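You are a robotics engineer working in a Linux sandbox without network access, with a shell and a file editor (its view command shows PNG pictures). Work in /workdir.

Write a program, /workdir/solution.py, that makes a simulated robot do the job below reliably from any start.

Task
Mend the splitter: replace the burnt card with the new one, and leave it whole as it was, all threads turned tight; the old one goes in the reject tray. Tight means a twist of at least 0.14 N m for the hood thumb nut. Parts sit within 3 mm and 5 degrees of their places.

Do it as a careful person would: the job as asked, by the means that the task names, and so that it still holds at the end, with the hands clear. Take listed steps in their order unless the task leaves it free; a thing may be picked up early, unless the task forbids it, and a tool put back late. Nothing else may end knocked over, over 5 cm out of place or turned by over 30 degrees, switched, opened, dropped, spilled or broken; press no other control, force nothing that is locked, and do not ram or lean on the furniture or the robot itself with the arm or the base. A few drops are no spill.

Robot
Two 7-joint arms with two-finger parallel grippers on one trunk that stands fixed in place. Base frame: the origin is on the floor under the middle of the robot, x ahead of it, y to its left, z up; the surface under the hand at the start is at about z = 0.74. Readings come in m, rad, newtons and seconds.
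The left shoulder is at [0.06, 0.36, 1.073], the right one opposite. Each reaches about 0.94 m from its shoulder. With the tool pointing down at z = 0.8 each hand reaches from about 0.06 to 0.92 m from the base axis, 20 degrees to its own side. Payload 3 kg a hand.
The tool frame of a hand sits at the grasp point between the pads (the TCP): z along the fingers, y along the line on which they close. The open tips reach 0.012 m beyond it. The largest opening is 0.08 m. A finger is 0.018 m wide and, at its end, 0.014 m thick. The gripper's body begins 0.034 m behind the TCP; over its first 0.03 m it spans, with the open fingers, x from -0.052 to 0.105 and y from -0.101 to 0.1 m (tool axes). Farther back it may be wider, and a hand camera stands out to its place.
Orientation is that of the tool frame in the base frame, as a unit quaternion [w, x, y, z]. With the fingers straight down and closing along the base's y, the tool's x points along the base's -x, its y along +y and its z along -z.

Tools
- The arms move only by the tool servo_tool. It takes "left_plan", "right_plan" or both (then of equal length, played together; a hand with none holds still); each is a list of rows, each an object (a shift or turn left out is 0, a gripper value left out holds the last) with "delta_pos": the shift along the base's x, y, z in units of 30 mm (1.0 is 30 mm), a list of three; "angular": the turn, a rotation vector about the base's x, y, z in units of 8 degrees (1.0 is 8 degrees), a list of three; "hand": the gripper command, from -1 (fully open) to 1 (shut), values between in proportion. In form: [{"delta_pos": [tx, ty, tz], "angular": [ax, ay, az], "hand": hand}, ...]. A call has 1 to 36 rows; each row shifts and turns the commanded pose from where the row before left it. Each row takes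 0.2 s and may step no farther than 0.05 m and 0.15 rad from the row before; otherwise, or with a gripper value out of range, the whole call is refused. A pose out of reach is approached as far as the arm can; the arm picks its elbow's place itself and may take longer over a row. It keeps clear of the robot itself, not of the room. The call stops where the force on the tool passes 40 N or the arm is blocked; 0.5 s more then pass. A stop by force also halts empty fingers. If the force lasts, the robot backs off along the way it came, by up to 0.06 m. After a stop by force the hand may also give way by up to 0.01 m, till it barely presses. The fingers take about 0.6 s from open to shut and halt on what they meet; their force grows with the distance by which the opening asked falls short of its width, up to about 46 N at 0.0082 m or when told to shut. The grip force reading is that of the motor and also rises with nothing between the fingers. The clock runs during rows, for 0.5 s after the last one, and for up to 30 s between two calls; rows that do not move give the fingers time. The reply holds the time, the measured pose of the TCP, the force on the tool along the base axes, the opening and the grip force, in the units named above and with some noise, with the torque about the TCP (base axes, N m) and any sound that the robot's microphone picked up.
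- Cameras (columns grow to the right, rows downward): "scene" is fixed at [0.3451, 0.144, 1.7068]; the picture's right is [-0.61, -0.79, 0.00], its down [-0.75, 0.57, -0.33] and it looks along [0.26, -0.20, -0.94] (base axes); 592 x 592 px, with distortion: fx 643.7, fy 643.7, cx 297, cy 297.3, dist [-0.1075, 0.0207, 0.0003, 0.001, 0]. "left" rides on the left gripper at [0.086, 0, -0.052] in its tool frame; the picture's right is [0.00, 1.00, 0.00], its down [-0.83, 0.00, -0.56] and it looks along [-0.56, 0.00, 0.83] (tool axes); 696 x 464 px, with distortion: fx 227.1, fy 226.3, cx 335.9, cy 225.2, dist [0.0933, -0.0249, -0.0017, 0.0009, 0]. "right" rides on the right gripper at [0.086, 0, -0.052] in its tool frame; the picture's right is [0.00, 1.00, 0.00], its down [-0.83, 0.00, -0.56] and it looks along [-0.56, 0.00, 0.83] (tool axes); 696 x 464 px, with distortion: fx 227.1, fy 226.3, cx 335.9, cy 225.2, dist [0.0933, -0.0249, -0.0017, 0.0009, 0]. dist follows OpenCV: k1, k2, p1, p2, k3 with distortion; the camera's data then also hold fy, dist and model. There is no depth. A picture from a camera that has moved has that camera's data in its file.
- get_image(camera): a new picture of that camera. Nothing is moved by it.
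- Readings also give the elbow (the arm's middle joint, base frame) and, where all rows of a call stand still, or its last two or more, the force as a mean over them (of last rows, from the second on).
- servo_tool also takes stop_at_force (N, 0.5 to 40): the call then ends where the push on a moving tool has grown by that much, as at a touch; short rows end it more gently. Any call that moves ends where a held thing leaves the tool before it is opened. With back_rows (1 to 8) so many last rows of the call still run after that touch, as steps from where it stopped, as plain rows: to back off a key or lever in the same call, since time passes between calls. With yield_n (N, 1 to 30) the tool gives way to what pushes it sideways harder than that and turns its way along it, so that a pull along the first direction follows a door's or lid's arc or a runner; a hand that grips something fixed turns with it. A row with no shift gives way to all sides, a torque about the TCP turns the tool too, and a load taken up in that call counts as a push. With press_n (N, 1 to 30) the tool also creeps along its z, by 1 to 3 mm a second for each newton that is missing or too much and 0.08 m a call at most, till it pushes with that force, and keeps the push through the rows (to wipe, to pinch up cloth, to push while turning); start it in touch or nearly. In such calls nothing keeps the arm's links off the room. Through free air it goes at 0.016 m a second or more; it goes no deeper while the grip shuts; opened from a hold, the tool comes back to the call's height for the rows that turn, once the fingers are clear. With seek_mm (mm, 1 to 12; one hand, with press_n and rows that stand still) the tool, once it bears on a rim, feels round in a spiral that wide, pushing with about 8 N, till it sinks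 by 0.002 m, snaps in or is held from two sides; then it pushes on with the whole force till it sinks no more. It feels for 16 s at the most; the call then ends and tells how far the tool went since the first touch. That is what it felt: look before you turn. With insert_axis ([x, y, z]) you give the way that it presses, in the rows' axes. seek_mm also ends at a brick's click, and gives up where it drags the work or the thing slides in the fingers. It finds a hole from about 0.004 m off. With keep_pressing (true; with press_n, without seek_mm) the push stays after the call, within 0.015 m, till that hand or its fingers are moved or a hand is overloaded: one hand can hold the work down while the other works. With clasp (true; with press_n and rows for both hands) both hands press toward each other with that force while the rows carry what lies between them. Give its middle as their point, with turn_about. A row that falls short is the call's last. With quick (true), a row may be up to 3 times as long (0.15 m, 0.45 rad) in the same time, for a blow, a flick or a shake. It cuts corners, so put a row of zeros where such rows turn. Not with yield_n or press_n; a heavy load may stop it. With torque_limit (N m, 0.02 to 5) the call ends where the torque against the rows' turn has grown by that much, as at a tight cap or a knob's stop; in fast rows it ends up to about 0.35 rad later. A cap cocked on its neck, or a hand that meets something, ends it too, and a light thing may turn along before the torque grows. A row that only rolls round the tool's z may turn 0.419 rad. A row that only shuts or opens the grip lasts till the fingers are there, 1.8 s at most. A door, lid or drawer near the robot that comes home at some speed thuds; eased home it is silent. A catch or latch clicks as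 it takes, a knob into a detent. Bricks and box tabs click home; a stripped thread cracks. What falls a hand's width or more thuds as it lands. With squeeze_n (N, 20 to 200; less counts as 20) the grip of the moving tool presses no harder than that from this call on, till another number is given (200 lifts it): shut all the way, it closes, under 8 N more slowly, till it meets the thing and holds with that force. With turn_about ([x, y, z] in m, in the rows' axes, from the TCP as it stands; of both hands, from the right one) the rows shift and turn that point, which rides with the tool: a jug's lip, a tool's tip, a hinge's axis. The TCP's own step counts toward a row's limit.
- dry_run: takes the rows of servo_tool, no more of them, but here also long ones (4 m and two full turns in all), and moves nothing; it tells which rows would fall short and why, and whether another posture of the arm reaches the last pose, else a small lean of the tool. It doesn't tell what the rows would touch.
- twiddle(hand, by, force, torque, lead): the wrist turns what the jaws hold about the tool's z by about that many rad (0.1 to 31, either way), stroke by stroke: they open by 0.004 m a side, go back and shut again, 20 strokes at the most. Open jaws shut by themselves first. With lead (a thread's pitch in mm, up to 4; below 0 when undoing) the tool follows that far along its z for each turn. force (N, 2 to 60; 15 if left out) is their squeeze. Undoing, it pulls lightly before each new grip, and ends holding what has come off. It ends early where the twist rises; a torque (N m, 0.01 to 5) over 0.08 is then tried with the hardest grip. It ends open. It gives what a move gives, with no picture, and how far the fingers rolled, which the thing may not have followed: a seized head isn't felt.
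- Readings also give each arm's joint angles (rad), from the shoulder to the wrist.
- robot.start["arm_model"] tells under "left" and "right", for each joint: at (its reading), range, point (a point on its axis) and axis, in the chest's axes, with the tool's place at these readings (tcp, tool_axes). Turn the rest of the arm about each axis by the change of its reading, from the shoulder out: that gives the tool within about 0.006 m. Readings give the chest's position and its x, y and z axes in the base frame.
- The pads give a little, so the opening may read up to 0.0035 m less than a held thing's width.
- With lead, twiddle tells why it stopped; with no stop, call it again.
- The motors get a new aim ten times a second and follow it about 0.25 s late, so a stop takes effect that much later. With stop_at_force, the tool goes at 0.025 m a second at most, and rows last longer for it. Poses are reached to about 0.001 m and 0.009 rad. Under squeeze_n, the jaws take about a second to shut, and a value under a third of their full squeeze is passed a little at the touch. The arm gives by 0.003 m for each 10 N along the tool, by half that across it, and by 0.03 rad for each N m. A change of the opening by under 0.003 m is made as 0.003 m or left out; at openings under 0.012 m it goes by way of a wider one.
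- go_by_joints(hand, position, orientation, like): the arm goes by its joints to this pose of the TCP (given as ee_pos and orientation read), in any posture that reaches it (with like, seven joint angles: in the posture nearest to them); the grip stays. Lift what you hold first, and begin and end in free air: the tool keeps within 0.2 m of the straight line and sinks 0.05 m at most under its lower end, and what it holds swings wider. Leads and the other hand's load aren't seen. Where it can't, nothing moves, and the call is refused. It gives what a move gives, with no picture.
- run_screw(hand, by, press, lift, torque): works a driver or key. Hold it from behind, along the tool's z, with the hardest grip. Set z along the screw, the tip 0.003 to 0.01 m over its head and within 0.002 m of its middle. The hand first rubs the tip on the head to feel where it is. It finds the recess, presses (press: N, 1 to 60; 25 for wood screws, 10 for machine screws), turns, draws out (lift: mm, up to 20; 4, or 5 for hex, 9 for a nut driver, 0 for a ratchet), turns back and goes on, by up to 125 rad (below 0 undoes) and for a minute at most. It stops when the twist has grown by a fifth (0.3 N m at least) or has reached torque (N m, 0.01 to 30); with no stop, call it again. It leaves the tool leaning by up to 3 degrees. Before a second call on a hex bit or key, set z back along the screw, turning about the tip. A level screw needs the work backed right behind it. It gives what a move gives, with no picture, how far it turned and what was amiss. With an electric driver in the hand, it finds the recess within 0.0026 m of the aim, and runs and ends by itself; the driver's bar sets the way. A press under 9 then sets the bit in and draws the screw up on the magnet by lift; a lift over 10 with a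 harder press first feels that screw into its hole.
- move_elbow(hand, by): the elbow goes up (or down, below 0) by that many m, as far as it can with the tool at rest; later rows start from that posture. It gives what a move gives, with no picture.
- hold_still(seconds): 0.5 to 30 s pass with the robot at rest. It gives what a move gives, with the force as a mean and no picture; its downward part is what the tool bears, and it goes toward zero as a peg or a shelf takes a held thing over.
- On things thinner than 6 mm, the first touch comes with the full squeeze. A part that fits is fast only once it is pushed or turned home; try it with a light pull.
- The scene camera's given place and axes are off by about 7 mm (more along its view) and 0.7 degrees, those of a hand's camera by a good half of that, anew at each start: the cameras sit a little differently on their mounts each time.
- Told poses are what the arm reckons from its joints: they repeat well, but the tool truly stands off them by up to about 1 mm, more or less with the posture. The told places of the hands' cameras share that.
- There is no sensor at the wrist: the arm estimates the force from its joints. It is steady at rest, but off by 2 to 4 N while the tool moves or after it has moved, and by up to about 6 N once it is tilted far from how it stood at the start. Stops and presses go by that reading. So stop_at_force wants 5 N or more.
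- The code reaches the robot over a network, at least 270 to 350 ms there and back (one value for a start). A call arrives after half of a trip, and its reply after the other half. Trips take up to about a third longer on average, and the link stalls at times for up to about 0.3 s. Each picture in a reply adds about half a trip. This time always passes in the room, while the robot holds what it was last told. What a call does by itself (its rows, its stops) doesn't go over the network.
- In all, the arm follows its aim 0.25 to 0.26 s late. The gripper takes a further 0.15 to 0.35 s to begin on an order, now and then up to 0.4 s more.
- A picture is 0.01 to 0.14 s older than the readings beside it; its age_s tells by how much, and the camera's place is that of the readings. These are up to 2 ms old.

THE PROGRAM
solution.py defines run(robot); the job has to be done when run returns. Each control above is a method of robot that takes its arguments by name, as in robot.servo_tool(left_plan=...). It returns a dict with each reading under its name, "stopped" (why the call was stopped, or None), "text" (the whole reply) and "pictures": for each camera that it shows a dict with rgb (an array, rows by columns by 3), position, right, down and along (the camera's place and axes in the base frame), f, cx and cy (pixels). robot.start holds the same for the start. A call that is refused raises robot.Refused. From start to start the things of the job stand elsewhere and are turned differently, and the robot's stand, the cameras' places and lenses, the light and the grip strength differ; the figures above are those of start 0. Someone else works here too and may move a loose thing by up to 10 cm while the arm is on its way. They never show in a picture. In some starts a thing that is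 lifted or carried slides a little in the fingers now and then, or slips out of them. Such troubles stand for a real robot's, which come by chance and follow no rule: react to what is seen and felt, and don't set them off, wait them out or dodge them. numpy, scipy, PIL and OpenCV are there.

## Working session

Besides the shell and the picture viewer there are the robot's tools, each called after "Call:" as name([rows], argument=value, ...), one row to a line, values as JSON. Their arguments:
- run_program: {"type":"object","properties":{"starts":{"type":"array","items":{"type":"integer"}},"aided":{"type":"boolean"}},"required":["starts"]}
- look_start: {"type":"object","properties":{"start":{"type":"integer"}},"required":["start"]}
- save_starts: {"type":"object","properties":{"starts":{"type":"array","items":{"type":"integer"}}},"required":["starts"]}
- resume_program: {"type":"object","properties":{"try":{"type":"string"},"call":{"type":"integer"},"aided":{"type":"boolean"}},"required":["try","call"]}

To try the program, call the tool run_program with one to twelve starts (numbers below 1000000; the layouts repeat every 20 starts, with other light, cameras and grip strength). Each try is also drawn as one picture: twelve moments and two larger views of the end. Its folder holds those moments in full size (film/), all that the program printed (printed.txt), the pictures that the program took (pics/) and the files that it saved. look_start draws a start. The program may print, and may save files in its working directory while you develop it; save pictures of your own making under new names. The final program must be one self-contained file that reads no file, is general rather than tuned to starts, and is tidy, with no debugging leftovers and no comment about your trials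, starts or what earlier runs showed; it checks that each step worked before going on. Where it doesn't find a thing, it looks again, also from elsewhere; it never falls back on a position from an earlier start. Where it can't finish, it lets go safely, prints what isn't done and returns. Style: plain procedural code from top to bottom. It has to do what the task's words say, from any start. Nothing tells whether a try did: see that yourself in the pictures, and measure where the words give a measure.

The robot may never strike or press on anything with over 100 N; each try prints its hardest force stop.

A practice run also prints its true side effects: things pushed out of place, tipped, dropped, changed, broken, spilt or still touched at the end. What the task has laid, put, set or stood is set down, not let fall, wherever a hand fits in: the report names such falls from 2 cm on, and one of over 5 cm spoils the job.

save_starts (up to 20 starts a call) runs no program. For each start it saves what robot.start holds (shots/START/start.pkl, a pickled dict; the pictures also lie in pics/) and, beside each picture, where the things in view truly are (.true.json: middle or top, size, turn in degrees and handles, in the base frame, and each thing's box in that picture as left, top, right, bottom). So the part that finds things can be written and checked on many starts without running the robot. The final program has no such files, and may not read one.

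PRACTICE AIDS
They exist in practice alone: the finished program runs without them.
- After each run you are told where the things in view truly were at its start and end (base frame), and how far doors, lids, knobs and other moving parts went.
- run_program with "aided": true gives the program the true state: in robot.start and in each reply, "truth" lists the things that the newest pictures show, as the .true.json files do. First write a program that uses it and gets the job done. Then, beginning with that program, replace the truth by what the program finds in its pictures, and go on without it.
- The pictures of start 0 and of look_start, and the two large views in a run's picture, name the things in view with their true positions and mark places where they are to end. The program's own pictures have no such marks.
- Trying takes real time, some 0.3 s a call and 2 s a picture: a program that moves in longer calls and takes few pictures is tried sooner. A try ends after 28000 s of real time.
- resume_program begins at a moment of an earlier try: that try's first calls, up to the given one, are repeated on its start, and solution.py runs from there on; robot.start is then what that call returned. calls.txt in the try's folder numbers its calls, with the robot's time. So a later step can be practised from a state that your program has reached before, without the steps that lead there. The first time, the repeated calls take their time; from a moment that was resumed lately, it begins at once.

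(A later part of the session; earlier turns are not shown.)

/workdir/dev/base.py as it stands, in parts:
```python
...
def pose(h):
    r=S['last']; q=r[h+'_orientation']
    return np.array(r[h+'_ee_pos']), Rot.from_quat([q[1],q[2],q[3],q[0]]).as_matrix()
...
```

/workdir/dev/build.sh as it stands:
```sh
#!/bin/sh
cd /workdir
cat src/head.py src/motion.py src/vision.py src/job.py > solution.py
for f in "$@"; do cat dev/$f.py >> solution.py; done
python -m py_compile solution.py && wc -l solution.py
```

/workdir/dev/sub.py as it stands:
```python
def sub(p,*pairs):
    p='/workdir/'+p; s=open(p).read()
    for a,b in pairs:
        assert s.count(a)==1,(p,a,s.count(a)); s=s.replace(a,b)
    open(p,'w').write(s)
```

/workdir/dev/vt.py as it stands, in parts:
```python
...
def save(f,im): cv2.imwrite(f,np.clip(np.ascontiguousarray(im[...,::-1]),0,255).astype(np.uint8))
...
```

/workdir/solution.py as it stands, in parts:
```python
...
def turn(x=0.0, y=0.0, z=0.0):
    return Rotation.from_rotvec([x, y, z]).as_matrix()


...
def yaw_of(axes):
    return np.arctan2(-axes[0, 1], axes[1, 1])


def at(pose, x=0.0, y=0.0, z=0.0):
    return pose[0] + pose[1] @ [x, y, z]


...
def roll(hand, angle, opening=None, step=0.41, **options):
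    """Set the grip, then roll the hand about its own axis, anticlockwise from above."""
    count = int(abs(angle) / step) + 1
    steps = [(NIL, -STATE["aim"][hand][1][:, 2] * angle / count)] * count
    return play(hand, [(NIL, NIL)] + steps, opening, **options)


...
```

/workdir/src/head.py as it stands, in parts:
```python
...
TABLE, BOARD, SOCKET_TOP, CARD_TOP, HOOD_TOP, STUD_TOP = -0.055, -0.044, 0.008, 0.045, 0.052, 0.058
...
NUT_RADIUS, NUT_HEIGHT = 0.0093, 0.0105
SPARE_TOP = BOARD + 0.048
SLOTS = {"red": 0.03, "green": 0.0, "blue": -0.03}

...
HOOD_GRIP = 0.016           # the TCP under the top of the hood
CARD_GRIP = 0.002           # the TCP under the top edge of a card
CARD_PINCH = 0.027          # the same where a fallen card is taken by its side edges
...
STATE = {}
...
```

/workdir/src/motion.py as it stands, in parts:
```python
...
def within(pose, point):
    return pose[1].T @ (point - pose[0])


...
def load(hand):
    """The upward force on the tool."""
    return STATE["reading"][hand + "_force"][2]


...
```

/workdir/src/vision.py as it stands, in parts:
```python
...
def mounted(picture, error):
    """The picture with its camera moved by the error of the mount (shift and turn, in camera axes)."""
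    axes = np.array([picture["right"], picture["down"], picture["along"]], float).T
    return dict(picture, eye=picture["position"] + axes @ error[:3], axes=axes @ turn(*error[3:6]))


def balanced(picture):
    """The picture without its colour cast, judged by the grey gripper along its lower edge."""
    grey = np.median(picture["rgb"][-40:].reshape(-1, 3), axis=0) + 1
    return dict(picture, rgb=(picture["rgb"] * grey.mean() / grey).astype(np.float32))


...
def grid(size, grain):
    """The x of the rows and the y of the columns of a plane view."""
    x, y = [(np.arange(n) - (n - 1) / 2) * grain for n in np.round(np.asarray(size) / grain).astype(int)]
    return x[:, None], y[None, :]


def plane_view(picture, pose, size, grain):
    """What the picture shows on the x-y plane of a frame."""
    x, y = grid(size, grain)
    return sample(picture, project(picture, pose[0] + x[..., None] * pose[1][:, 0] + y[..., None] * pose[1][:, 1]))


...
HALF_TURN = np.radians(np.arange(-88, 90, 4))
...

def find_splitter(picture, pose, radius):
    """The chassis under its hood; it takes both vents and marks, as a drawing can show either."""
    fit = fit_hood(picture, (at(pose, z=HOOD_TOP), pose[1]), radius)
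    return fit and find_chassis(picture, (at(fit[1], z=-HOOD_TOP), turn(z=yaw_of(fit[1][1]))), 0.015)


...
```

Call:
resume_program(try="067_start404", call=513, aided=true)

```text
start 404: the program ran to its end; ended at 1047 s after 26 calls; force stops 0; side effects: none; picture: runs/080_start404/film.png
truly, at the start (base frame, m): card hood middle [0.615, 0.12, 0.821], turned -90.0 degrees; card middle [0.58, -0.043, 0.777], turned -90.0 degrees; hood thumb nut middle [0.615, 0.176, 0.852], turned -90.0 degrees; hood thumb nut middle [0.615, 0.064, 0.852], turned -90.0 degrees; reject tray top [0.572, -0.122, 0.755], turned -157.0 degrees; splitter chassis middle [0.613, 0.12, 0.802], turned -90.0 degrees; reject tray middle [0.572, -0.122, 0.762], turned -157.0 degrees; repair board middle [0.625, 0.12, 0.751], turned -90.0 degrees
truly, at the end (base frame, m): card hood middle [0.615, 0.119, 0.821], turned -90.0 degrees; hood thumb nut middle [0.615, 0.175, 0.852], turned -10.0 degrees; hood thumb nut middle [0.615, 0.063, 0.852], turned 14.0 degrees; burnt card middle [0.578, -0.124, 0.759], turned -177.0 degrees; reject tray top [0.572, -0.123, 0.755], turned -157.0 degrees; reject tray middle [0.572, -0.123, 0.762], turned -157.0 degrees; splitter chassis middle [0.613, 0.119, 0.802], turned -90.0 degrees; repair board middle [0.625, 0.119, 0.751], turned -90.0 degrees
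nut 0 left at -20.0 0.14 N m at -10.0 margin 10.0 | the twist at the wrist rose to the torque asked for
nut 1 left at -3.0 0.14 N m at 14.0 margin 17.0 | the twist at the wrist rose to the torque asked for
```

Call:
resume_program(try="067_start403", call=457, aided=true)

```text
start 403: the program ran to its end; ended at 915 s after 26 calls; force stops 0; side effects: none; picture: runs/081_start403/film.png
truly, at the start (base frame, m): card hood middle [0.615, 0.12, 0.821], turned -90.0 degrees; card middle [0.58, -0.043, 0.777], turned -90.0 degrees; hood thumb nut middle [0.615, 0.176, 0.852], turned -90.0 degrees; hood thumb nut middle [0.615, 0.064, 0.852], turned -90.0 degrees; reject tray top [0.655, -0.135, 0.755], turned -90.0 degrees; splitter chassis middle [0.613, 0.12, 0.802], turned -90.0 degrees; repair board middle [0.625, 0.12, 0.751], turned -90.0 degrees; reject tray middle [0.655, -0.135, 0.762], turned -90.0 degrees; splitter leaflet middle [0.867, 0.101, 0.873], turned -96.0 degrees
truly, at the end (base frame, m): card hood middle [0.617, 0.121, 0.821], turned -90.0 degrees; hood thumb nut middle [0.617, 0.177, 0.852], turned 4.0 degrees; hood thumb nut middle [0.616, 0.065, 0.852], turned 9.0 degrees; burnt card middle [0.661, -0.135, 0.759], turned -179.0 degrees; reject tray top [0.656, -0.134, 0.755], turned -90.0 degrees; reject tray middle [0.656, -0.134, 0.762], turned -90.0 degrees; splitter chassis middle [0.615, 0.121, 0.802], turned -90.0 degrees; repair board middle [0.626, 0.121, 0.751], turned -90.0 degrees
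nut 0 left at -12.0 0.14 N m at 4.0 margin 16.0 | the twist at the wrist rose to the torque asked for
nut 1 left at -8.0 0.14 N m at 9.0 margin 17.0 | the twist at the wrist rose to the torque asked for
```

Call:
resume_program(try="067_start402", call=457, aided=true)

```text
start 402: the program ran to its end; ended at 979 s after 26 calls; force stops 0; side effects: none; picture: runs/082_start402/film.png
truly, at the start (base frame, m): card hood middle [0.615, 0.12, 0.821], turned -90.0 degrees; card middle [0.58, -0.043, 0.777], turned -90.0 degrees; hood thumb nut middle [0.615, 0.176, 0.852], turned -90.0 degrees; hood thumb nut middle [0.615, 0.064, 0.852], turned -90.0 degrees; reject tray top [0.655, -0.135, 0.755], turned -90.0 degrees; reject tray middle [0.655, -0.135, 0.762], turned -90.0 degrees; splitter chassis middle [0.613, 0.12, 0.802], turned -90.0 degrees; repair board middle [0.625, 0.12, 0.751], turned -90.0 degrees; splitter leaflet middle [0.861, 0.068, 0.873], turned -93.0 degrees
truly, at the end (base frame, m): card hood middle [0.614, 0.122, 0.821], turned -91.0 degrees; hood thumb nut middle [0.615, 0.177, 0.852], turned 5.0 degrees; hood thumb nut middle [0.614, 0.065, 0.852], turned 13.0 degrees; burnt card middle [0.661, -0.136, 0.759], turned -178.0 degrees; reject tray top [0.655, -0.134, 0.755], turned -90.0 degrees; reject tray middle [0.655, -0.134, 0.762], turned -90.0 degrees; splitter chassis middle [0.613, 0.122, 0.802], turned -91.0 degrees; repair board middle [0.625, 0.121, 0.751], turned -90.0 degrees
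nut 0 left at -12.0 0.14 N m at 5.0 margin 17.0 | the twist at the wrist rose to the torque asked for
nut 1 left at -8.0 0.14 N m at 13.0 margin 21.0 | the twist at the wrist rose to the torque asked for
```

Call:
resume_program(try="067_start401", call=458, aided=true)

```text
start 401: the program ran to its end; ended at 973 s after 26 calls; force stops 0; side effects: none; picture: runs/083_start401/film.png
truly, at the start (base frame, m): card hood middle [0.665, 0.12, 0.821], turned -90.0 degrees; card middle [0.63, -0.043, 0.777], turned -90.0 degrees; hood thumb nut middle [0.665, 0.176, 0.852], turned -90.0 degrees; hood thumb nut middle [0.665, 0.064, 0.852], turned -90.0 degrees; reject tray top [0.627, -0.141, 0.755], turned -129.0 degrees; reject tray middle [0.627, -0.141, 0.762], turned -129.0 degrees; splitter chassis middle [0.663, 0.12, 0.802], turned -90.0 degrees; repair board middle [0.675, 0.12, 0.751], turned -90.0 degrees
truly, at the end (base frame, m): card hood middle [0.666, 0.121, 0.821], turned -90.0 degrees; hood thumb nut middle [0.665, 0.178, 0.852], turned -5.0 degrees; hood thumb nut middle [0.665, 0.066, 0.852], turned 15.0 degrees; burnt card middle [0.632, -0.142, 0.759], turned -175.0 degrees; reject tray top [0.627, -0.14, 0.755], turned -129.0 degrees; reject tray middle [0.627, -0.14, 0.762], turned -129.0 degrees; splitter chassis middle [0.663, 0.122, 0.802], turned -90.0 degrees
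nut 0 left at -23.0 0.14 N m at -5.0 margin 18.0 | None
nut 1 left at -5.0 0.14 N m at 15.0 margin 20.0 | the twist at the wrist rose to the torque asked for
```

Call:
resume_program(try="067_start400", call=458, aided=true)

```text
start 400: the program ran to its end; ended at 965 s after 26 calls; force stops 0; side effects: none; picture: runs/084_start400/film.png
truly, at the start (base frame, m): card hood middle [0.615, 0.07, 0.821], turned -90.0 degrees; card middle [0.58, -0.093, 0.777], turned -90.0 degrees; hood thumb nut middle [0.615, 0.126, 0.852], turned -90.0 degrees; hood thumb nut middle [0.615, 0.014, 0.852], turned -90.0 degrees; reject tray top [0.655, -0.185, 0.755], turned -90.0 degrees; reject tray middle [0.655, -0.185, 0.762], turned -90.0 degrees; splitter chassis middle [0.613, 0.07, 0.802], turned -90.0 degrees; repair board middle [0.625, 0.07, 0.751], turned -90.0 degrees; splitter leaflet middle [0.864, 0.023, 0.873], turned -86.0 degrees
truly, at the end (base frame, m): card hood middle [0.613, 0.07, 0.821], turned -90.0 degrees; hood thumb nut middle [0.613, 0.126, 0.852], turned 1.0 degrees; hood thumb nut middle [0.613, 0.014, 0.852], turned 10.0 degrees; burnt card middle [0.659, -0.184, 0.759], turned -178.0 degrees; reject tray top [0.655, -0.185, 0.755], turned -90.0 degrees; reject tray middle [0.655, -0.185, 0.762], turned -90.0 degrees; splitter chassis middle [0.611, 0.07, 0.802], turned -90.0 degrees
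nut 0 left at -23.0 0.14 N m at 1.0 margin 24.0 | the twist at the wrist rose to the torque asked for
nut 1 left at -9.0 0.14 N m at 10.0 margin 19.0 | the twist at the wrist rose to the torque asked for
```

```bash
cd /workdir && dev/build.sh && md5sum solution.py tmp/final_v3.py runs/067_start400/solution.py && grep -c DEV solution.py
```

```text
1229 solution.py
0bac27e69baa5c983a14a8c36bed45c7  solution.py
0bac27e69baa5c983a14a8c36bed45c7  tmp/final_v3.py
0bac27e69baa5c983a14a8c36bed45c7  runs/067_start400/solution.py
0
```

Call:
run_program(starts=[412,413,414,415,416,417,418,419])

```text
start 412: the program ran to its end; ended at 886 s after 458 calls; force stops 0; side effects: none; picture: runs/085_start412/film.png
truly, at the start (base frame, m): card hood middle [0.715, 0.07, 0.821], turned -90.0 degrees; card middle [0.68, -0.093, 0.777], turned -90.0 degrees; hood thumb nut middle [0.715, 0.126, 0.852], turned -90.0 degrees; hood thumb nut middle [0.715, 0.014, 0.852], turned -90.0 degrees; reject tray top [0.755, -0.185, 0.755], turned -90.0 degrees; reject tray middle [0.755, -0.185, 0.762], turned -90.0 degrees; splitter chassis middle [0.713, 0.07, 0.802], turned -90.0 degrees; repair board middle [0.725, 0.07, 0.751], turned -90.0 degrees
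truly, at the end (base frame, m): card hood middle [0.714, 0.071, 0.821], turned -90.0 degrees; hood thumb nut middle [0.715, 0.127, 0.852], turned -5.0 degrees; hood thumb nut middle [0.714, 0.015, 0.852], turned -12.0 degrees; burnt card middle [0.761, -0.184, 0.759], turned -178.0 degrees; reject tray top [0.755, -0.184, 0.755], turned -90.0 degrees; reject tray middle [0.755, -0.184, 0.762], turned -90.0 degrees
The splitter is mended.

start 413: the program ran to its end; ended at 862 s after 458 calls; force stops 0; side effects: none; picture: runs/085_start413/film.png
truly, at the start (base frame, m): card hood middle [0.615, 0.12, 0.821], turned -90.0 degrees; card middle [0.58, -0.043, 0.777], turned -90.0 degrees; hood thumb nut middle [0.615, 0.176, 0.852], turned -90.0 degrees; hood thumb nut middle [0.615, 0.064, 0.852], turned -90.0 degrees; reject tray top [0.575, -0.136, 0.755], turned 157.0 degrees; reject tray middle [0.575, -0.136, 0.762], turned 157.0 degrees; splitter chassis middle [0.613, 0.12, 0.802], turned -90.0 degrees; repair board middle [0.625, 0.12, 0.751], turned -90.0 degrees
truly, at the end (base frame, m): card hood middle [0.613, 0.122, 0.821], turned -90.0 degrees; hood thumb nut middle [0.613, 0.177, 0.852], turned -26.0 degrees; hood thumb nut middle [0.613, 0.065, 0.852], turned -12.0 degrees; burnt card middle [0.58, -0.135, 0.759], turned -180.0 degrees; reject tray top [0.575, -0.136, 0.755], turned 157.0 degrees; reject tray middle [0.575, -0.136, 0.762], turned 157.0 degrees; splitter chassis middle [0.612, 0.121, 0.802], turned -90.0 degrees; repair board middle [0.624, 0.12, 0.751], turned -90.0 degrees
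The splitter is mended.

start 414: the program ran to its end; ended at 931 s after 481 calls; force stops 0; side effects: none; picture: runs/085_start414/film.png
truly, at the start (base frame, m): card hood middle [0.665, 0.07, 0.821], turned -90.0 degrees; card middle [0.63, -0.093, 0.777], turned -90.0 degrees; hood thumb nut middle [0.665, 0.126, 0.852], turned -90.0 degrees; hood thumb nut middle [0.665, 0.014, 0.852], turned -90.0 degrees; reject tray top [0.683, -0.168, 0.755], turned 16.0 degrees; reject tray middle [0.683, -0.168, 0.762], turned 16.0 degrees; splitter chassis middle [0.663, 0.07, 0.802], turned -90.0 degrees; repair board middle [0.675, 0.07, 0.751], turned -90.0 degrees
truly, at the end (base frame, m): card hood middle [0.664, 0.072, 0.821], turned -90.0 degrees; hood thumb nut middle [0.664, 0.127, 0.852], turned -29.0 degrees; hood thumb nut middle [0.665, 0.015, 0.852], turned -8.0 degrees; burnt card middle [0.688, -0.167, 0.759], turned -179.0 degrees; reject tray top [0.683, -0.168, 0.755], turned 16.0 degrees; reject tray middle [0.683, -0.168, 0.762], turned 16.0 degrees
The splitter is mended.

start 415: the program ran to its end; ended at 892 s after 462 calls; force stops 0; side effects: none; picture: runs/085_start415/film.png
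truly, at the start (base frame, m): card hood middle [0.615, 0.12, 0.821], turned -90.0 degrees; card middle [0.58, -0.043, 0.777], turned -90.0 degrees; hood thumb nut middle [0.615, 0.176, 0.852], turned -90.0 degrees; hood thumb nut middle [0.615, 0.064, 0.852], turned -90.0 degrees; reject tray top [0.538, -0.127, 0.755], turned 81.0 degrees; splitter chassis middle [0.613, 0.12, 0.802], turned -90.0 degrees; reject tray middle [0.538, -0.127, 0.762], turned 81.0 degrees; repair board middle [0.625, 0.12, 0.751], turned -90.0 degrees; splitter leaflet middle [0.866, 0.118, 0.873], turned -91.0 degrees
truly, at the end (base frame, m): card hood middle [0.614, 0.121, 0.821], turned -90.0 degrees; hood thumb nut middle [0.614, 0.176, 0.852], turned -15.0 degrees; hood thumb nut middle [0.613, 0.064, 0.852], turned -4.0 degrees; burnt card middle [0.542, -0.126, 0.759], turned 179.0 degrees; reject tray top [0.538, -0.127, 0.755], turned 81.0 degrees; reject tray middle [0.538, -0.127, 0.762], turned 81.0 degrees; splitter chassis middle [0.612, 0.12, 0.802], turned -91.0 degrees; repair board middle [0.625, 0.12, 0.751], turned -90.0 degrees
The splitter is mended.

start 416: the program ran to its end; ended at 872 s after 458 calls; force stops 0; side effects: none; picture: runs/085_start416/film.png
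truly, at the start (base frame, m): card hood middle [0.615, 0.12, 0.821], turned -90.0 degrees; card middle [0.58, -0.043, 0.777], turned -90.0 degrees; hood thumb nut middle [0.615, 0.176, 0.852], turned -90.0 degrees; hood thumb nut middle [0.615, 0.064, 0.852], turned -90.0 degrees; reject tray top [0.655, -0.135, 0.755], turned -90.0 degrees; reject tray middle [0.655, -0.135, 0.762], turned -90.0 degrees; splitter chassis middle [0.613, 0.12, 0.802], turned -90.0 degrees; repair board middle [0.625, 0.12, 0.751], turned -90.0 degrees
truly, at the end (base frame, m): card hood middle [0.614, 0.12, 0.821], turned -90.0 degrees; hood thumb nut middle [0.614, 0.175, 0.852], turned -9.0 degrees; hood thumb nut middle [0.614, 0.063, 0.852], turned -11.0 degrees; burnt card middle [0.659, -0.136, 0.759], turned -179.0 degrees; reject tray top [0.655, -0.135, 0.755], turned -90.0 degrees; reject tray middle [0.655, -0.135, 0.762], turned -90.0 degrees; splitter chassis middle [0.612, 0.119, 0.802], turned -90.0 degrees; repair board middle [0.625, 0.12, 0.751], turned -90.0 degrees
The splitter is mended.

start 417: the program ran to its end; ended at 959 s after 479 calls; force stops 0; side effects: none; picture: runs/085_start417/film.png
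truly, at the start (base frame, m): card hood middle [0.665, 0.07, 0.821], turned -90.0 degrees; card middle [0.63, -0.093, 0.777], turned -90.0 degrees; hood thumb nut middle [0.665, 0.126, 0.852], turned -90.0 degrees; hood thumb nut middle [0.665, 0.014, 0.852], turned -90.0 degrees; reject tray top [0.598, -0.163, 0.755], turned 179.0 degrees; reject tray middle [0.598, -0.163, 0.762], turned 179.0 degrees; splitter chassis middle [0.663, 0.07, 0.802], turned -90.0 degrees; repair board middle [0.675, 0.07, 0.751], turned -90.0 degrees
truly, at the end (base frame, m): card hood middle [0.666, 0.072, 0.821], turned -91.0 degrees; hood thumb nut middle [0.665, 0.016, 0.852], turned -11.0 degrees; hood thumb nut middle [0.666, 0.128, 0.852], turned -11.0 degrees; burnt card middle [0.605, -0.163, 0.759], turned -179.0 degrees; reject tray top [0.599, -0.162, 0.755], turned 179.0 degrees; reject tray middle [0.599, -0.162, 0.762], turned 179.0 degrees
The splitter is mended.

start 418: the program ran to its end; ended at 507 s after 220 calls; force stops 0; side effects: none; picture: runs/085_start418/film.png
truly, at the start (base frame, m): card hood middle [0.615, 0.12, 0.821], turned -90.0 degrees; card middle [0.58, -0.043, 0.777], turned -90.0 degrees; hood thumb nut middle [0.615, 0.176, 0.852], turned -90.0 degrees; hood thumb nut middle [0.615, 0.064, 0.852], turned -90.0 degrees; reject tray top [0.655, -0.135, 0.755], turned -90.0 degrees; reject tray middle [0.655, -0.135, 0.762], turned -90.0 degrees; splitter chassis middle [0.613, 0.12, 0.802], turned -90.0 degrees; repair board middle [0.625, 0.12, 0.751], turned -90.0 degrees; splitter leaflet middle [0.857, 0.043, 0.873], turned -90.0 degrees
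truly, at the end (base frame, m): card hood middle [0.763, 0.35, 0.771], turned -94.0 degrees; card middle [0.614, 0.148, 0.819], turned -90.0 degrees; card middle [0.58, -0.042, 0.777], turned -90.0 degrees; card middle [0.614, 0.088, 0.819], turned -90.0 degrees; hood thumb nut middle [0.566, 0.386, 0.756], turned 103.0 degrees; hood thumb nut middle [0.563, 0.336, 0.756], turned 113.0 degrees; burnt card middle [0.614, 0.118, 0.819], turned -90.0 degrees; reject tray top [0.655, -0.135, 0.755], turned -90.0 degrees; reject tray middle [0.655, -0.135, 0.762], turned -90.0 degrees; splitter chassis middle [0.613, 0.12, 0.802], turned -90.0 degrees; repair board middle [0.625, 0.12, 0.751], turned -90.0 degrees
Stopped: the hood is not to be found. Not done: open the splitter; put the burnt card in the reject tray; seat the new card; refit the hood; tighten the nuts.

start 419: the program ran to its end; ended at 898 s after 459 calls; force stops 0; side effects: none; picture: runs/085_start419/film.png
truly, at the start (base frame, m): card hood middle [0.615, 0.12, 0.821], turned -90.0 degrees; card middle [0.58, -0.043, 0.777], turned -90.0 degrees; hood thumb nut middle [0.615, 0.176, 0.852], turned -90.0 degrees; hood thumb nut middle [0.615, 0.064, 0.852], turned -90.0 degrees; reject tray top [0.553, -0.129, 0.755], turned 111.0 degrees; splitter chassis middle [0.613, 0.12, 0.802], turned -90.0 degrees; reject tray middle [0.553, -0.129, 0.762], turned 111.0 degrees; repair board middle [0.625, 0.12, 0.751], turned -90.0 degrees; splitter leaflet middle [0.852, 0.196, 0.873], turned -88.0 degrees
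truly, at the end (base frame, m): card hood middle [0.615, 0.121, 0.821], turned -89.0 degrees; hood thumb nut middle [0.615, 0.177, 0.852], turned -20.0 degrees; hood thumb nut middle [0.615, 0.065, 0.852], turned -7.0 degrees; burnt card middle [0.559, -0.129, 0.759], turned -176.0 degrees; reject tray top [0.553, -0.129, 0.755], turned 111.0 degrees; reject tray middle [0.553, -0.129, 0.762], turned 111.0 degrees; splitter chassis middle [0.613, 0.121, 0.802], turned -90.0 degrees; repair board middle [0.625, 0.12, 0.751], turned -90.0 degrees
The splitter is mended.
```

View /workdir/runs/085_start418/film.png

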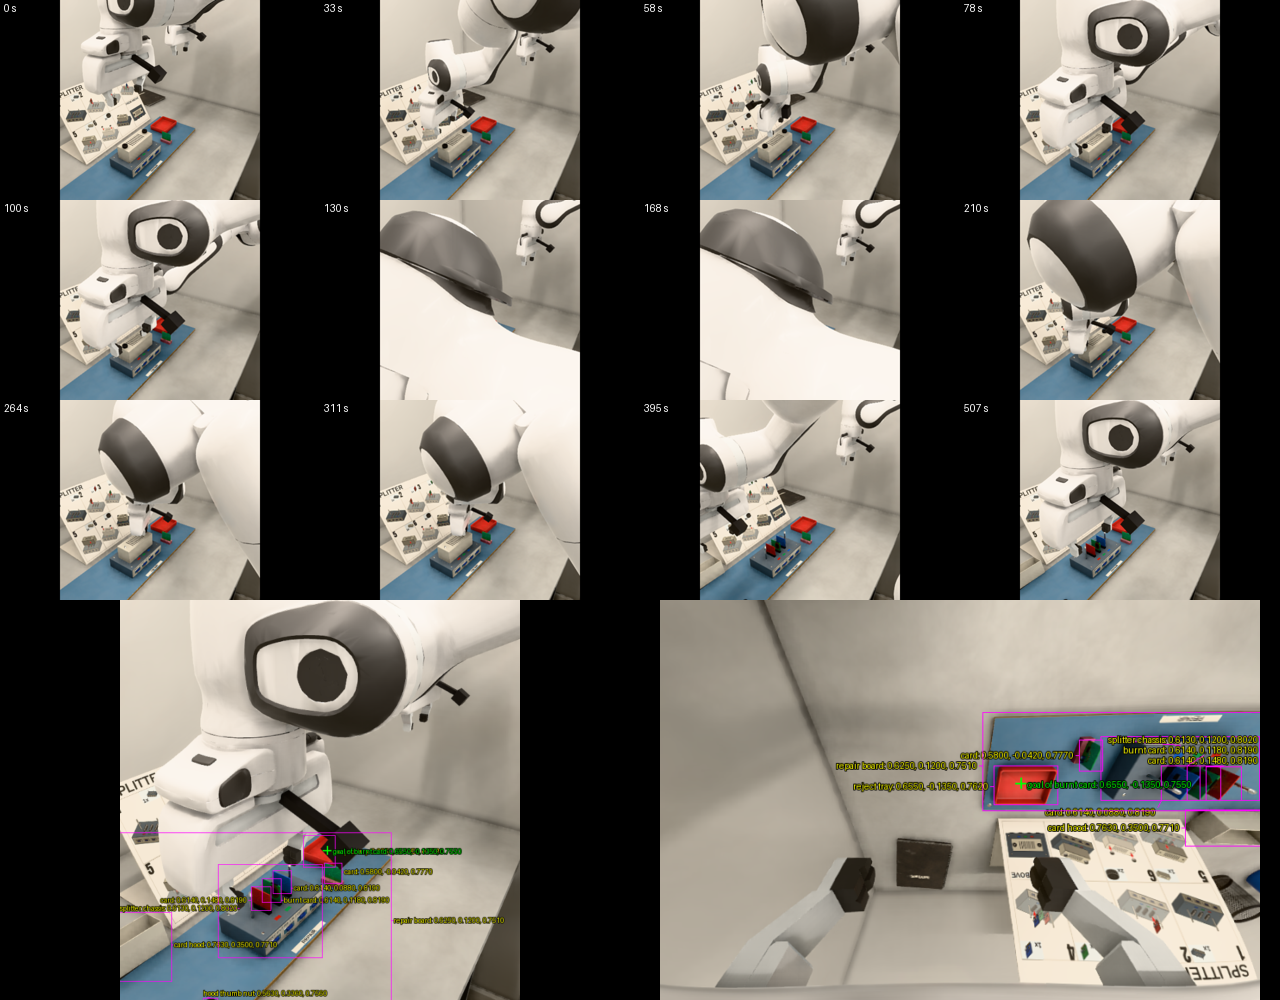

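```bash
cd /workdir && ls runs/085_start418/pics | grep png | tr '\n' ' '; echo; sed -n '183,220p' runs/085_start418/calls.txt | tr '\n' ';'; echo; ls runs/085_start414/pics | grep png | tr '\n' ' '; echo; ls runs/085_start417/pics | grep png | tr '\n' ' '; cat dev/mkres.py; sed -n '80,200p' dev/hook.py
```

```text
000_left.png 000_right.png 000_scene.png 006_left.png 010_left.png 021_left.png 026_left.png 030_left.png 035_left.png 040_left.png 044_left.png 055_right.png 061_right.png 067_right.png 073_right.png 080_right.png 085_right.png 091_left.png 147_left.png 159_left.png 211_left.png 222_left.png 225_left.png 236_left.png 240_left.png 243_left.png 247_left.png 250_left.png 254_left.png 257_left.png 
183 353.0 s servo_tool;184 356.2 s servo_tool;185 357.4 s servo_tool;186 357.7 s get_image;187 360.6 s servo_tool;188 361.8 s servo_tool;189 362.1 s get_image;190 363.7 s servo_tool;191 364.9 s servo_tool;192 366.1 s servo_tool;193 368.5 s servo_tool;194 370.4 s servo_tool;195 372.8 s servo_tool;196 375.2 s servo_tool;197 376.7 s servo_tool;198 377.9 s servo_tool;199 378.2 s get_image;200 394.6 s servo_tool;201 395.8 s servo_tool;202 396.1 s get_image;203 411.1 s servo_tool;204 412.3 s servo_tool;205 412.6 s get_image;206 428.9 s servo_tool;207 430.1 s servo_tool;208 430.4 s get_image;209 445.2 s servo_tool;210 446.4 s servo_tool;211 446.7 s get_image;212 462.8 s servo_tool;213 464.1 s servo_tool;214 464.4 s get_image;215 485.0 s servo_tool;216 486.2 s servo_tool;217 486.5 s get_image;218 503.1 s servo_tool;219 506.3 s servo_tool;220 507.3 s servo_tool;
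000_left.png 000_right.png 000_scene.png 006_left.png 010_left.png 021_left.png 026_left.png 030_left.png 035_left.png 040_left.png 044_left.png 055_right.png 061_right.png 067_right.png 073_right.png 080_right.png 085_right.png 091_left.png 147_left.png 159_left.png 211_left.png 222_left.png 225_left.png 243_left.png 246_left.png 256_right.png 271_right.png 274_right.png 282_right.png 291_right.png 293_right.png 299_right.png 302_right.png 318_right.png 322_left.png 337_left.png 340_left.png 350_left.png 360_left.png 363_left.png 379_left.png 438_left.png 454_left.png 457_left.png 460_left.png 463_left.png 479_left.png 
000_left.png 000_right.png 000_scene.png 006_left.png 010_left.png 021_left.png 026_left.png 030_left.png 035_left.png 041_left.png 045_left.png 056_right.png 063_right.png 069_right.png 075_right.png 081_right.png 086_right.png 092_left.png 148_left.png 160_left.png 212_left.png 223_left.png 226_left.png 244_left.png 247_left.png 256_right.png 272_right.png 277_right.png 280_right.png 287_right.png 296_right.png 298_right.png 302_right.png 305_right.png 321_right.png 325_left.png 339_left.png 342_left.png 352_left.png 362_left.png 365_left.png 381_left.png 384_left.png 400_left.png 458_left.png 462_left.png 477_left.png """mkres.py RUN STATECALL 'code' : build solution.py that restores STATE and runs code"""
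import sys,pickle,base64,subprocess,glob
run,call,code=sys.argv[1],int(sys.argv[2]),sys.argv[3]
fs=[f for f in sorted(glob.glob(f'/workdir/runs/{run}/state_*.pkl')) if int(f[-8:-4])<=call]
st=pickle.load(open(fs[-1],'rb')); st.pop('shut',None); st.setdefault('posture',{'left':[0.089,-0.08,0.028,2.105,0.002,1.117,0.115],'right':[0.157,-0.379,0.127,2.381,0.052,1.138,0.255]})
subprocess.run(['/workdir/dev/build.sh','hook'])
body='\n'.join('        '+l for l in code.split('\n'))
open('/workdir/solution.py','a').write(f'''
import base64
def run(robot):
    robot=_Proxy(robot); robot.calls={call}
    STATE.update(pickle.loads(base64.b64decode({base64.b64encode(pickle.dumps(st))!r})))
    STATE.update(robot=robot,reading=robot.start); STATE['aim']={{h:tcp(h) for h in REST}}; STATE['held']={{h:None for h in REST}}
    try:
{body}
    except Stuck as e: log('STUCK',e)
    log('END',robot.calls); robot.get_image('scene')
''')
print(fs[-1])
def run(robot):
    robot=_Proxy(robot); _run(robot)
    log('END calls',robot.calls,'elbow',DEV.get('el'))
    if robot.start.get('truth') is not None: robot.get_image('scene')
```

```bash
cd /workdir && python - <<'E'
from PIL import Image, ImageDraw
def mont(s,names,out,cols=3):
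    ims=[Image.open(f'runs/{s}/pics/{n}.png').convert('RGB') for n in names]
    w,h=ims[0].size
    M=Image.new('RGB',(w*cols,h*((len(ims)+cols-1)//cols)))
    for i,(im,n) in enumerate(zip(ims,names)):
        ImageDraw.Draw(im).text((5,5),n,fill=(255,0,0))
        M.paste(im,((i%cols)*w,(i//cols)*h))
    M.save(out)
mont('085_start418',['222_left','225_left','236_left','240_left','243_left','254_left'],'tmp/m418.png')
E
cat runs/085_start418/pics/236_left.json | head -c 600; echo; grep -h -A1 SLIPPED runs/0*/log.txt | grep -i -B1 "hood" | cut -c1-250 | head -60
```

```text
{"position": [0.6098, 0.4397, 0.9582], "right": [0.9635, 0.2676, 0.003], "down": [0.2195, -0.7966, 0.5632], "along": [0.1531, -0.542, -0.8264], "f": 227.1, "cx": 335.9, "cy": 225.2, "fy": 226.3, "dist": [0.0933, -0.0249, -0.0017, 0.0009, 0], "model": "radial", "age_s": 0.032}
 368.3    SLIPPED l p=[685.6 361.  906.6]r[  0.3  -0.5 -90.3] F=[0.0, 1.3, -1.2] Mz=-0.01 w=0.0458 g=0.0 ['heard: thud', 'stopped in row 7 (left hand): the held thing left the tool; the commanded pose is now the measured one'] call 179
 368.3    > pick_hood [685.6 361.  802.8]r[-0.   0.  -0.3] call 179
--
 554.8      SLIPPED l p=[619.9 194.2 907.9]r[ -0.3   0.1 -90.2] F=[1.0, -1.0, -2.1] Mz=0.06 w=0.0016 g=0.0 ['stopped in row 5 (left hand): the held thing left the tool; the commanded pose is now the measured one'] call 308
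 557.8    pic 36 call 311 left [0.275, 0.4569, 1.299] hood[624, 257, 804]y-113t23 BURNT[543, -127, 759]y179t90
--
 385.1    SLIPPED l p=[634.  354.4 815.4]r[ -0.4  -0.  -90.1] F=[1.6, -1.4, -0.1] Mz=0.2 w=0.0032 g=0.0 ['stopped in row 5 (left hand): the held thing left the tool; the commanded pose is now the measured one'] call 197
 385.1    > pick_hood [634.  354.4 803.2]r[ 0.  -0.   0.1] call 197
```

View /workdir/tmp/m418.png

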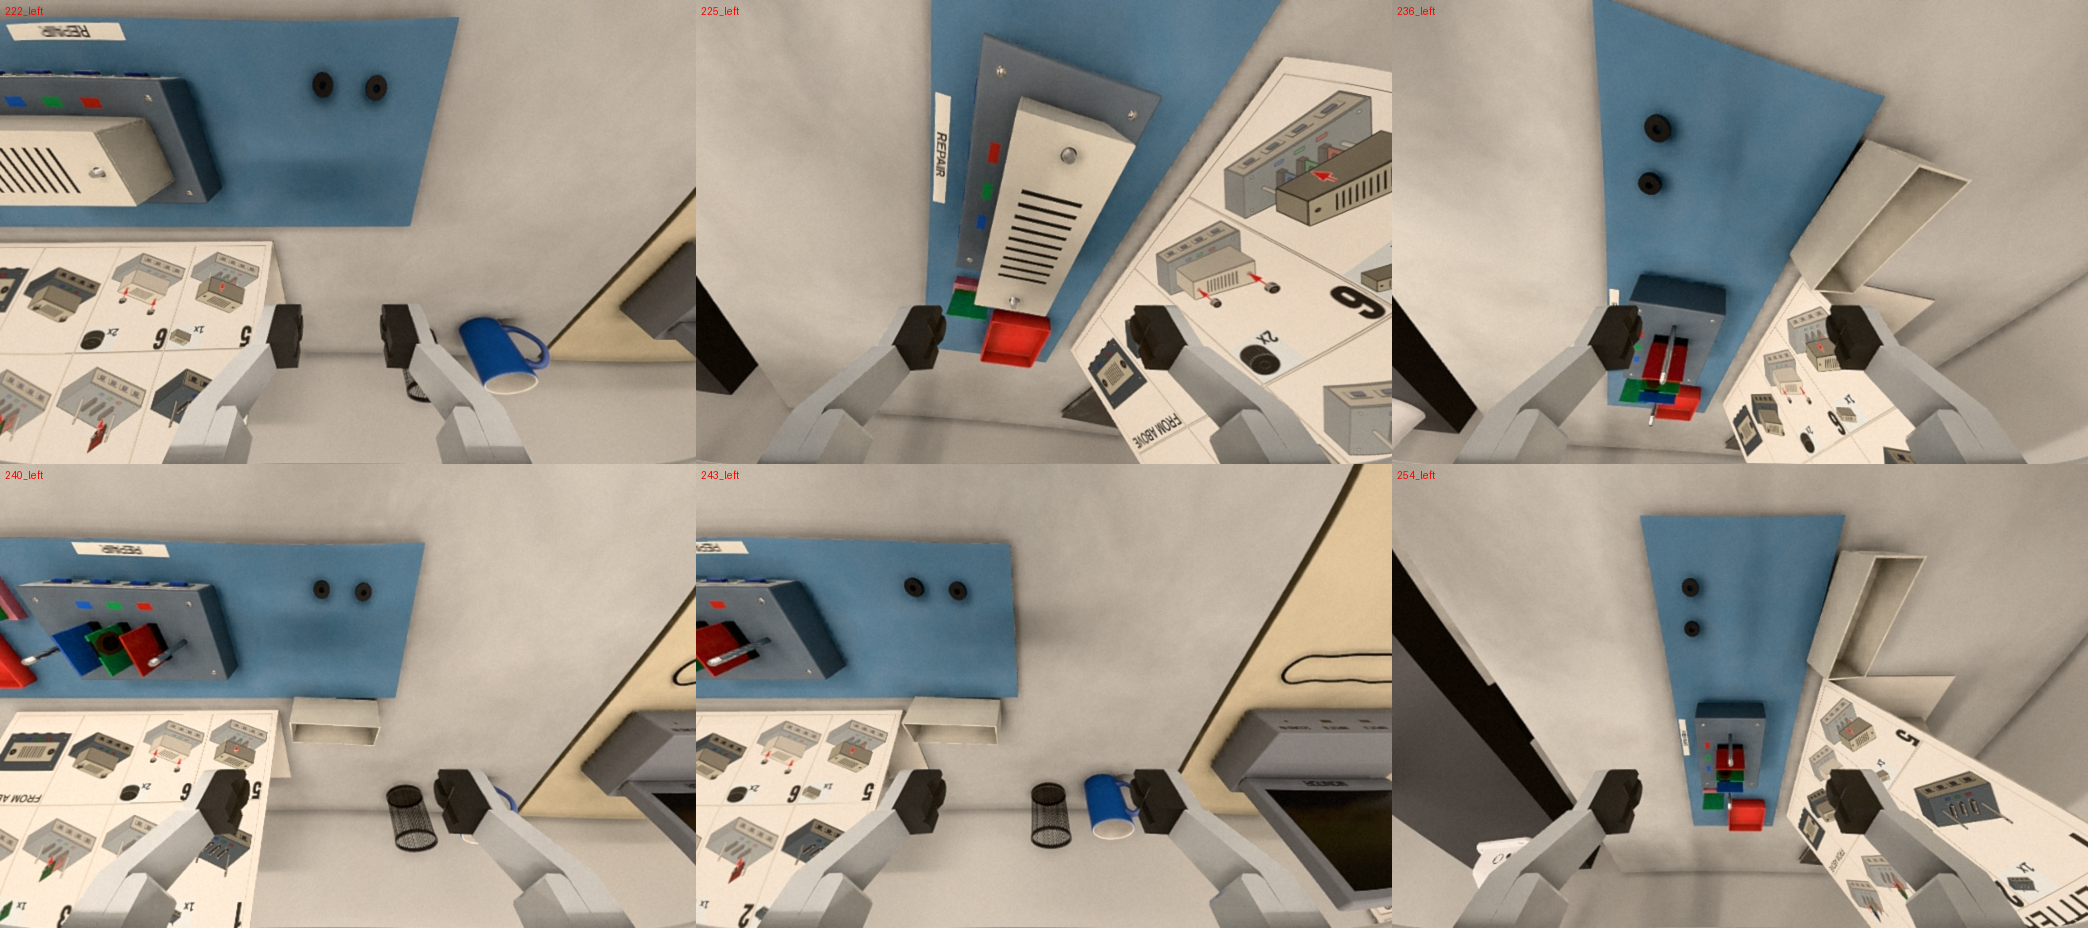

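```bash
cd /workdir && python - <<'E'
import json,glob
f=sorted(glob.glob('shots/*/pics/*scene*.true.json'))[0]
for t in json.load(open(f)) if isinstance(json.load(open(f)),list) else json.load(open(f)).get('things',[]):
    if 'hood' in t['name'] or 'board' in t['name'] or 'leaflet' in t['name']: print(t)
E
grep -l "SLIPPED.*" runs/0*/log.txt | wc -l; grep -A1 SLIPPED runs/0*/log.txt | grep -i "hood" | cut -c1-120; cat dev/sub.py; ls runs | tail -32 | tr '\n' ' '; grep -n "call" runs/066_start246/log.txt | grep -E "park_hood|pick_hood|refit_hood" | cut -c1-150
```

```text
{'name': 'card hood', 'centre': [0.615, 0.07, 0.821], 'size': [0.136, 0.056, 0.052], 'yaw': -90.0, 'tilt': 0, 'foot_top_z': [0.795, 0.847], 'box': [163, 271, 267, 366]}
{'name': 'hood thumb nut', 'centre': [0.615, 0.126, 0.852], 'size': [0.02, 0.02, 0.011], 'yaw': -90.0, 'tilt': 0, 'foot_top_z': [0.847, 0.858], 'box': [173, 327, 188, 342]}
{'name': 'hood thumb nut', 'centre': [0.615, 0.014, 0.852], 'size': [0.02, 0.02, 0.011], 'yaw': -90.0, 'tilt': 0, 'foot_top_z': [0.847, 0.858], 'box': [240, 281, 254, 296]}
{'name': 'repair board', 'centre': [0.625, 0.07, 0.751], 'size': [0.66, 0.21, 0.023], 'yaw': -90.0, 'tilt': 0, 'foot_top_z': [0.74, 0.763], 'box': [99, 166, 423, 473]}
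26
runs/021_start1/log.txt- 368.3    > pick_hood [685.6 361.  802.8]r[-0.   0.  -0.3] call 179
runs/061_start235/log.txt- 557.8    pic 36 call 311 left [0.275, 0.4569, 1.299] hood[624, 257, 804]y-113t23 BURNT[543, -
runs/066_start235/log.txt- 385.1    > pick_hood [634.  354.4 803.2]r[ 0.  -0.   0.1] call 197
def sub(p,*pairs):
    p='/workdir/'+p; s=open(p).read()
    for a,b in pairs:
        assert s.count(a)==1,(p,a,s.count(a)); s=s.replace(a,b)
    open(p,'w').write(s)
067_start405 067_start406 067_start407 067_start408 067_start409 067_start410 067_start411 068_start411 069_start406 070_start407 071_start411 072_start411 073_start411 074_start410 075_start409 076_start408 077_start407 078_start406 079_start405 080_start404 081_start403 082_start402 083_start401 084_start400 085_start412 085_start413 085_start414 085_start415 085_start416 085_start417 085_start418 085_start419 93: 368.9  > park_hood [685.9 356.5 750.9] call 186
94: 368.9    > pick_hood [665.3 121.5 846.9]r[ 0.   0.  -0.2] call 186
158: 540.0  > refit_hood [685.9 356.5 802.9]r[ 0.   0.  -0.2] call 291
161: 546.0    > pick_hood [685.9 356.5 802.9]r[ 0.   0.  -0.2] call 294
```

```bash
cd /workdir && cp -r src tmp/src_v3 && python - <<'E'
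import sys; sys.path.insert(0,'dev')
from sub import sub
sub('src/head.py',
("SPARE_TOP = BOARD + 0.048\n","HOOD_LENGTH, HOOD_GIRTH = 0.136, 0.054      # the girth is about its width and its height alike\nSPARE_TOP = BOARD + 0.048\n"),
("CARD_GRIP = 0.002 ","CORNER_GRIP = 0.008         # the TCP inside both faces of a corner of the hood\nCARD_GRIP = 0.002 "))
sub('src/vision.py',
("def find_splitter(picture, pose, radius):",'''def side_strength(view, length, reach):
    """How clearly two edges run along the rows of a view, reach pixels to either side, whichever side is brighter."""
    slope = np.linalg.norm(cv2.Sobel(cv2.blur(view, (5, 1)), -1, 0, 1), axis=-1)
    line = cv2.blur(cv2.dilate(np.minimum(slope, 40), np.ones((3, 1))), (length, 1))
    return np.minimum(np.roll(line, reach, 0), np.roll(line, -reach, 0))


def find_toppled_hood(picture, pose, radius, grain=0.0015):
    """The upper face of a hood that lies with its vents hidden, by its four edges; y points away from the chassis."""
    length, girth = round(HOOD_LENGTH / grain), round(HOOD_GIRTH / grain)
    best = 0, None
    for ground in (TABLE, BOARD):
        for yaw in HALF_TURN:
            plane = np.append(pose[0][:2], STATE["level"] + ground + HOOD_GIRTH), turn(z=yaw)
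            view = plane_view(picture, plane, [2 * radius + HOOD_LENGTH + 0.01] * 2, grain)
            ends = side_strength(cv2.transpose(view), girth - 4, length // 2).T
            scores = np.sqrt(side_strength(view, length - 4, girth // 2) * ends)
            x, y = grid(np.array(scores.shape) * grain, grain)
            scores[np.hypot(x, y) > radius] = 0
            row, column = np.unravel_index(scores.argmax(), scores.shape)
            if scores[row, column] > best[0]:
                best = scores[row, column], (at(plane, x[row, 0], y[0, column]), plane[1])
    return best


def find_splitter(picture, pose, radius):'''))
E
dev/build.sh && cat > tmp/t_top.py <<'E'
import sys,json,time,numpy as np,cv2
sys.path.insert(0,'/workdir')
import solution as S
from PIL import Image
S.STATE.update(level=0.795,chassis=(np.array([0.615,0.12,0.795]),np.eye(3)))
def load(run,n):
    d=json.load(open(f'/workdir/runs/{run}/pics/{n}.json')); d['rgb']=np.array(Image.open(f'/workdir/runs/{run}/pics/{n}.png').convert('RGB'))
    d['position']=np.array(d['position'])
    return S.balanced(S.mounted(d,np.zeros(6)))
if __name__=='__main__':
    out=[]
    for n in '236 240 243 247 250 254 257'.split():
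        p=load('085_start418',n+'_left'); t=time.time()
        sc,f=S.find_toppled_hood(p,(np.array([0.635,0.355,0.8]),np.eye(3)),0.16)
        print(n,round(float(sc),1),f[0].round(3),round(np.degrees(S.yaw_of(f[1]))),round(time.time()-t,1))
        out.append(S.plane_view(p,(np.array([0.7,0.35,0.794]),np.eye(3)),(0.3,0.36),0.0015))
    Image.fromarray(np.clip(np.hstack(out),0,255).astype(np.uint8)).save('/workdir/tmp/v.png')
E
python tmp/t_top.py
```

```text
1256 solution.py
236 38.4 [0.729 0.358 0.805] 8 1.2
240 39.9 [0.721 0.357 0.794] -4 1.2
243 39.6 [0.718 0.361 0.805] 0 1.2
247 37.4 [0.72  0.352 0.794] 0 1.3
250 37.0 [0.713 0.237 0.805] -48 1.2
254 39.2 [0.74  0.358 0.805] 0 1.1
257 38.6 [0.768 0.35  0.794] -4 1.2
```

View /workdir/tmp/v.png

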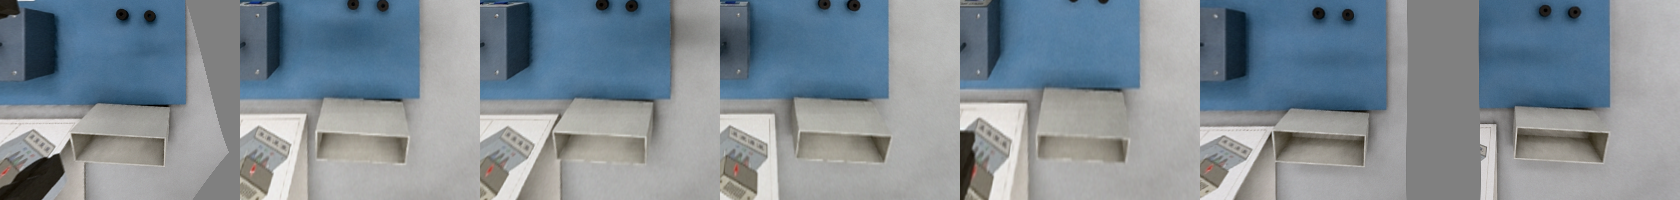

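```bash
cd /workdir && cp tmp/src_v3/vision.py src/vision.py && python - <<'E'
import sys; sys.path.insert(0,'dev')
from sub import sub
sub('src/vision.py',
("def find_splitter(picture, pose, radius):",'''def common_edges(pictures, plane, size, grain):
    """The edges that lie in a plane: only these show in the same place from all sides."""
    edges = [cv2.morphologyEx(plane_view(picture, plane, size, grain), cv2.MORPH_GRADIENT, np.ones((3, 3))).max(-1)
             for picture in pictures]
    return np.minimum(np.min(edges, 0), 25)


def find_toppled_hood(pictures, point, radius, grain=0.002):
    """The upper face of a hood that lies with its vents hidden, by its outline; y points away from the chassis."""
    x, y = grid((0.16, 0.16), grain)
    matches = []
    for ground in np.linspace(TABLE, BOARD, 3):
        plane = np.append(point[:2], STATE["level"] + ground + HOOD_GIRTH), np.eye(3)
        edges = common_edges(pictures, plane, [2 * radius + 0.16] * 2, grain)
        for yaw in HALF_TURN:
            outside = np.maximum(np.abs(x * np.cos(yaw) + y * np.sin(yaw)) - HOOD_GIRTH / 2,
                                 np.abs(y * np.cos(yaw) - x * np.sin(yaw)) - HOOD_LENGTH / 2)
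            scores = cv2.matchTemplate(edges, np.exp(-(outside / 0.003) ** 2).astype(np.float32), cv2.TM_CCOEFF_NORMED)
            offset = (np.array(np.unravel_index(scores.argmax(), scores.shape)) - (len(scores) - 1) / 2) * grain
            matches.append((scores.max(), at(plane, *offset), turn(z=yaw)))
    score, middle, axes = max(matches, key=lambda match: match[0])
    return score, (middle, axes @ turn(z=np.pi * (within((middle, axes), STATE["chassis"][0])[1] > 0)))


def find_splitter(picture, pose, radius):'''))
E
dev/build.sh && cat > tmp/t_top2.py <<'E'
from t_top import *
out=[]
for ns in ('240 254 257','240 254','240 257','254 257','236 240 254 257','243 247 250'):
    ps=[load('085_start418',n+'_left') for n in ns.split()]; t=time.time()
    sc,f=S.find_toppled_hood(ps,np.array([0.635,0.355,0.8]),0.16)
    print(ns,round(float(sc),2),f[0].round(3),round(np.degrees(S.yaw_of(f[1]))),round(time.time()-t,1))
    out.append(S.common_edges(ps,(np.array([0.635,0.355,f[0][2]]),np.eye(3)),(0.48,0.48),0.002)*10)
Image.fromarray(np.clip(np.hstack(out),0,255).astype(np.uint8)).save('/workdir/tmp/v.png')
E
cd tmp && python t_top2.py
```

```text
1255 solution.py
240 254 257 0.34 [0.773 0.349 0.8  ] -4 0.2
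240 254 0.38 [0.721 0.357 0.8  ] -4 0.1
240 257 0.41 [0.587 0.257 0.794] 88 0.1
254 257 0.48 [0.741 0.351 0.794] -4 0.1
236 240 254 257 0.36 [0.769 0.347 0.805] -4 0.2
243 247 250 0.46 [0.715 0.357 0.805] -4 0.1
```

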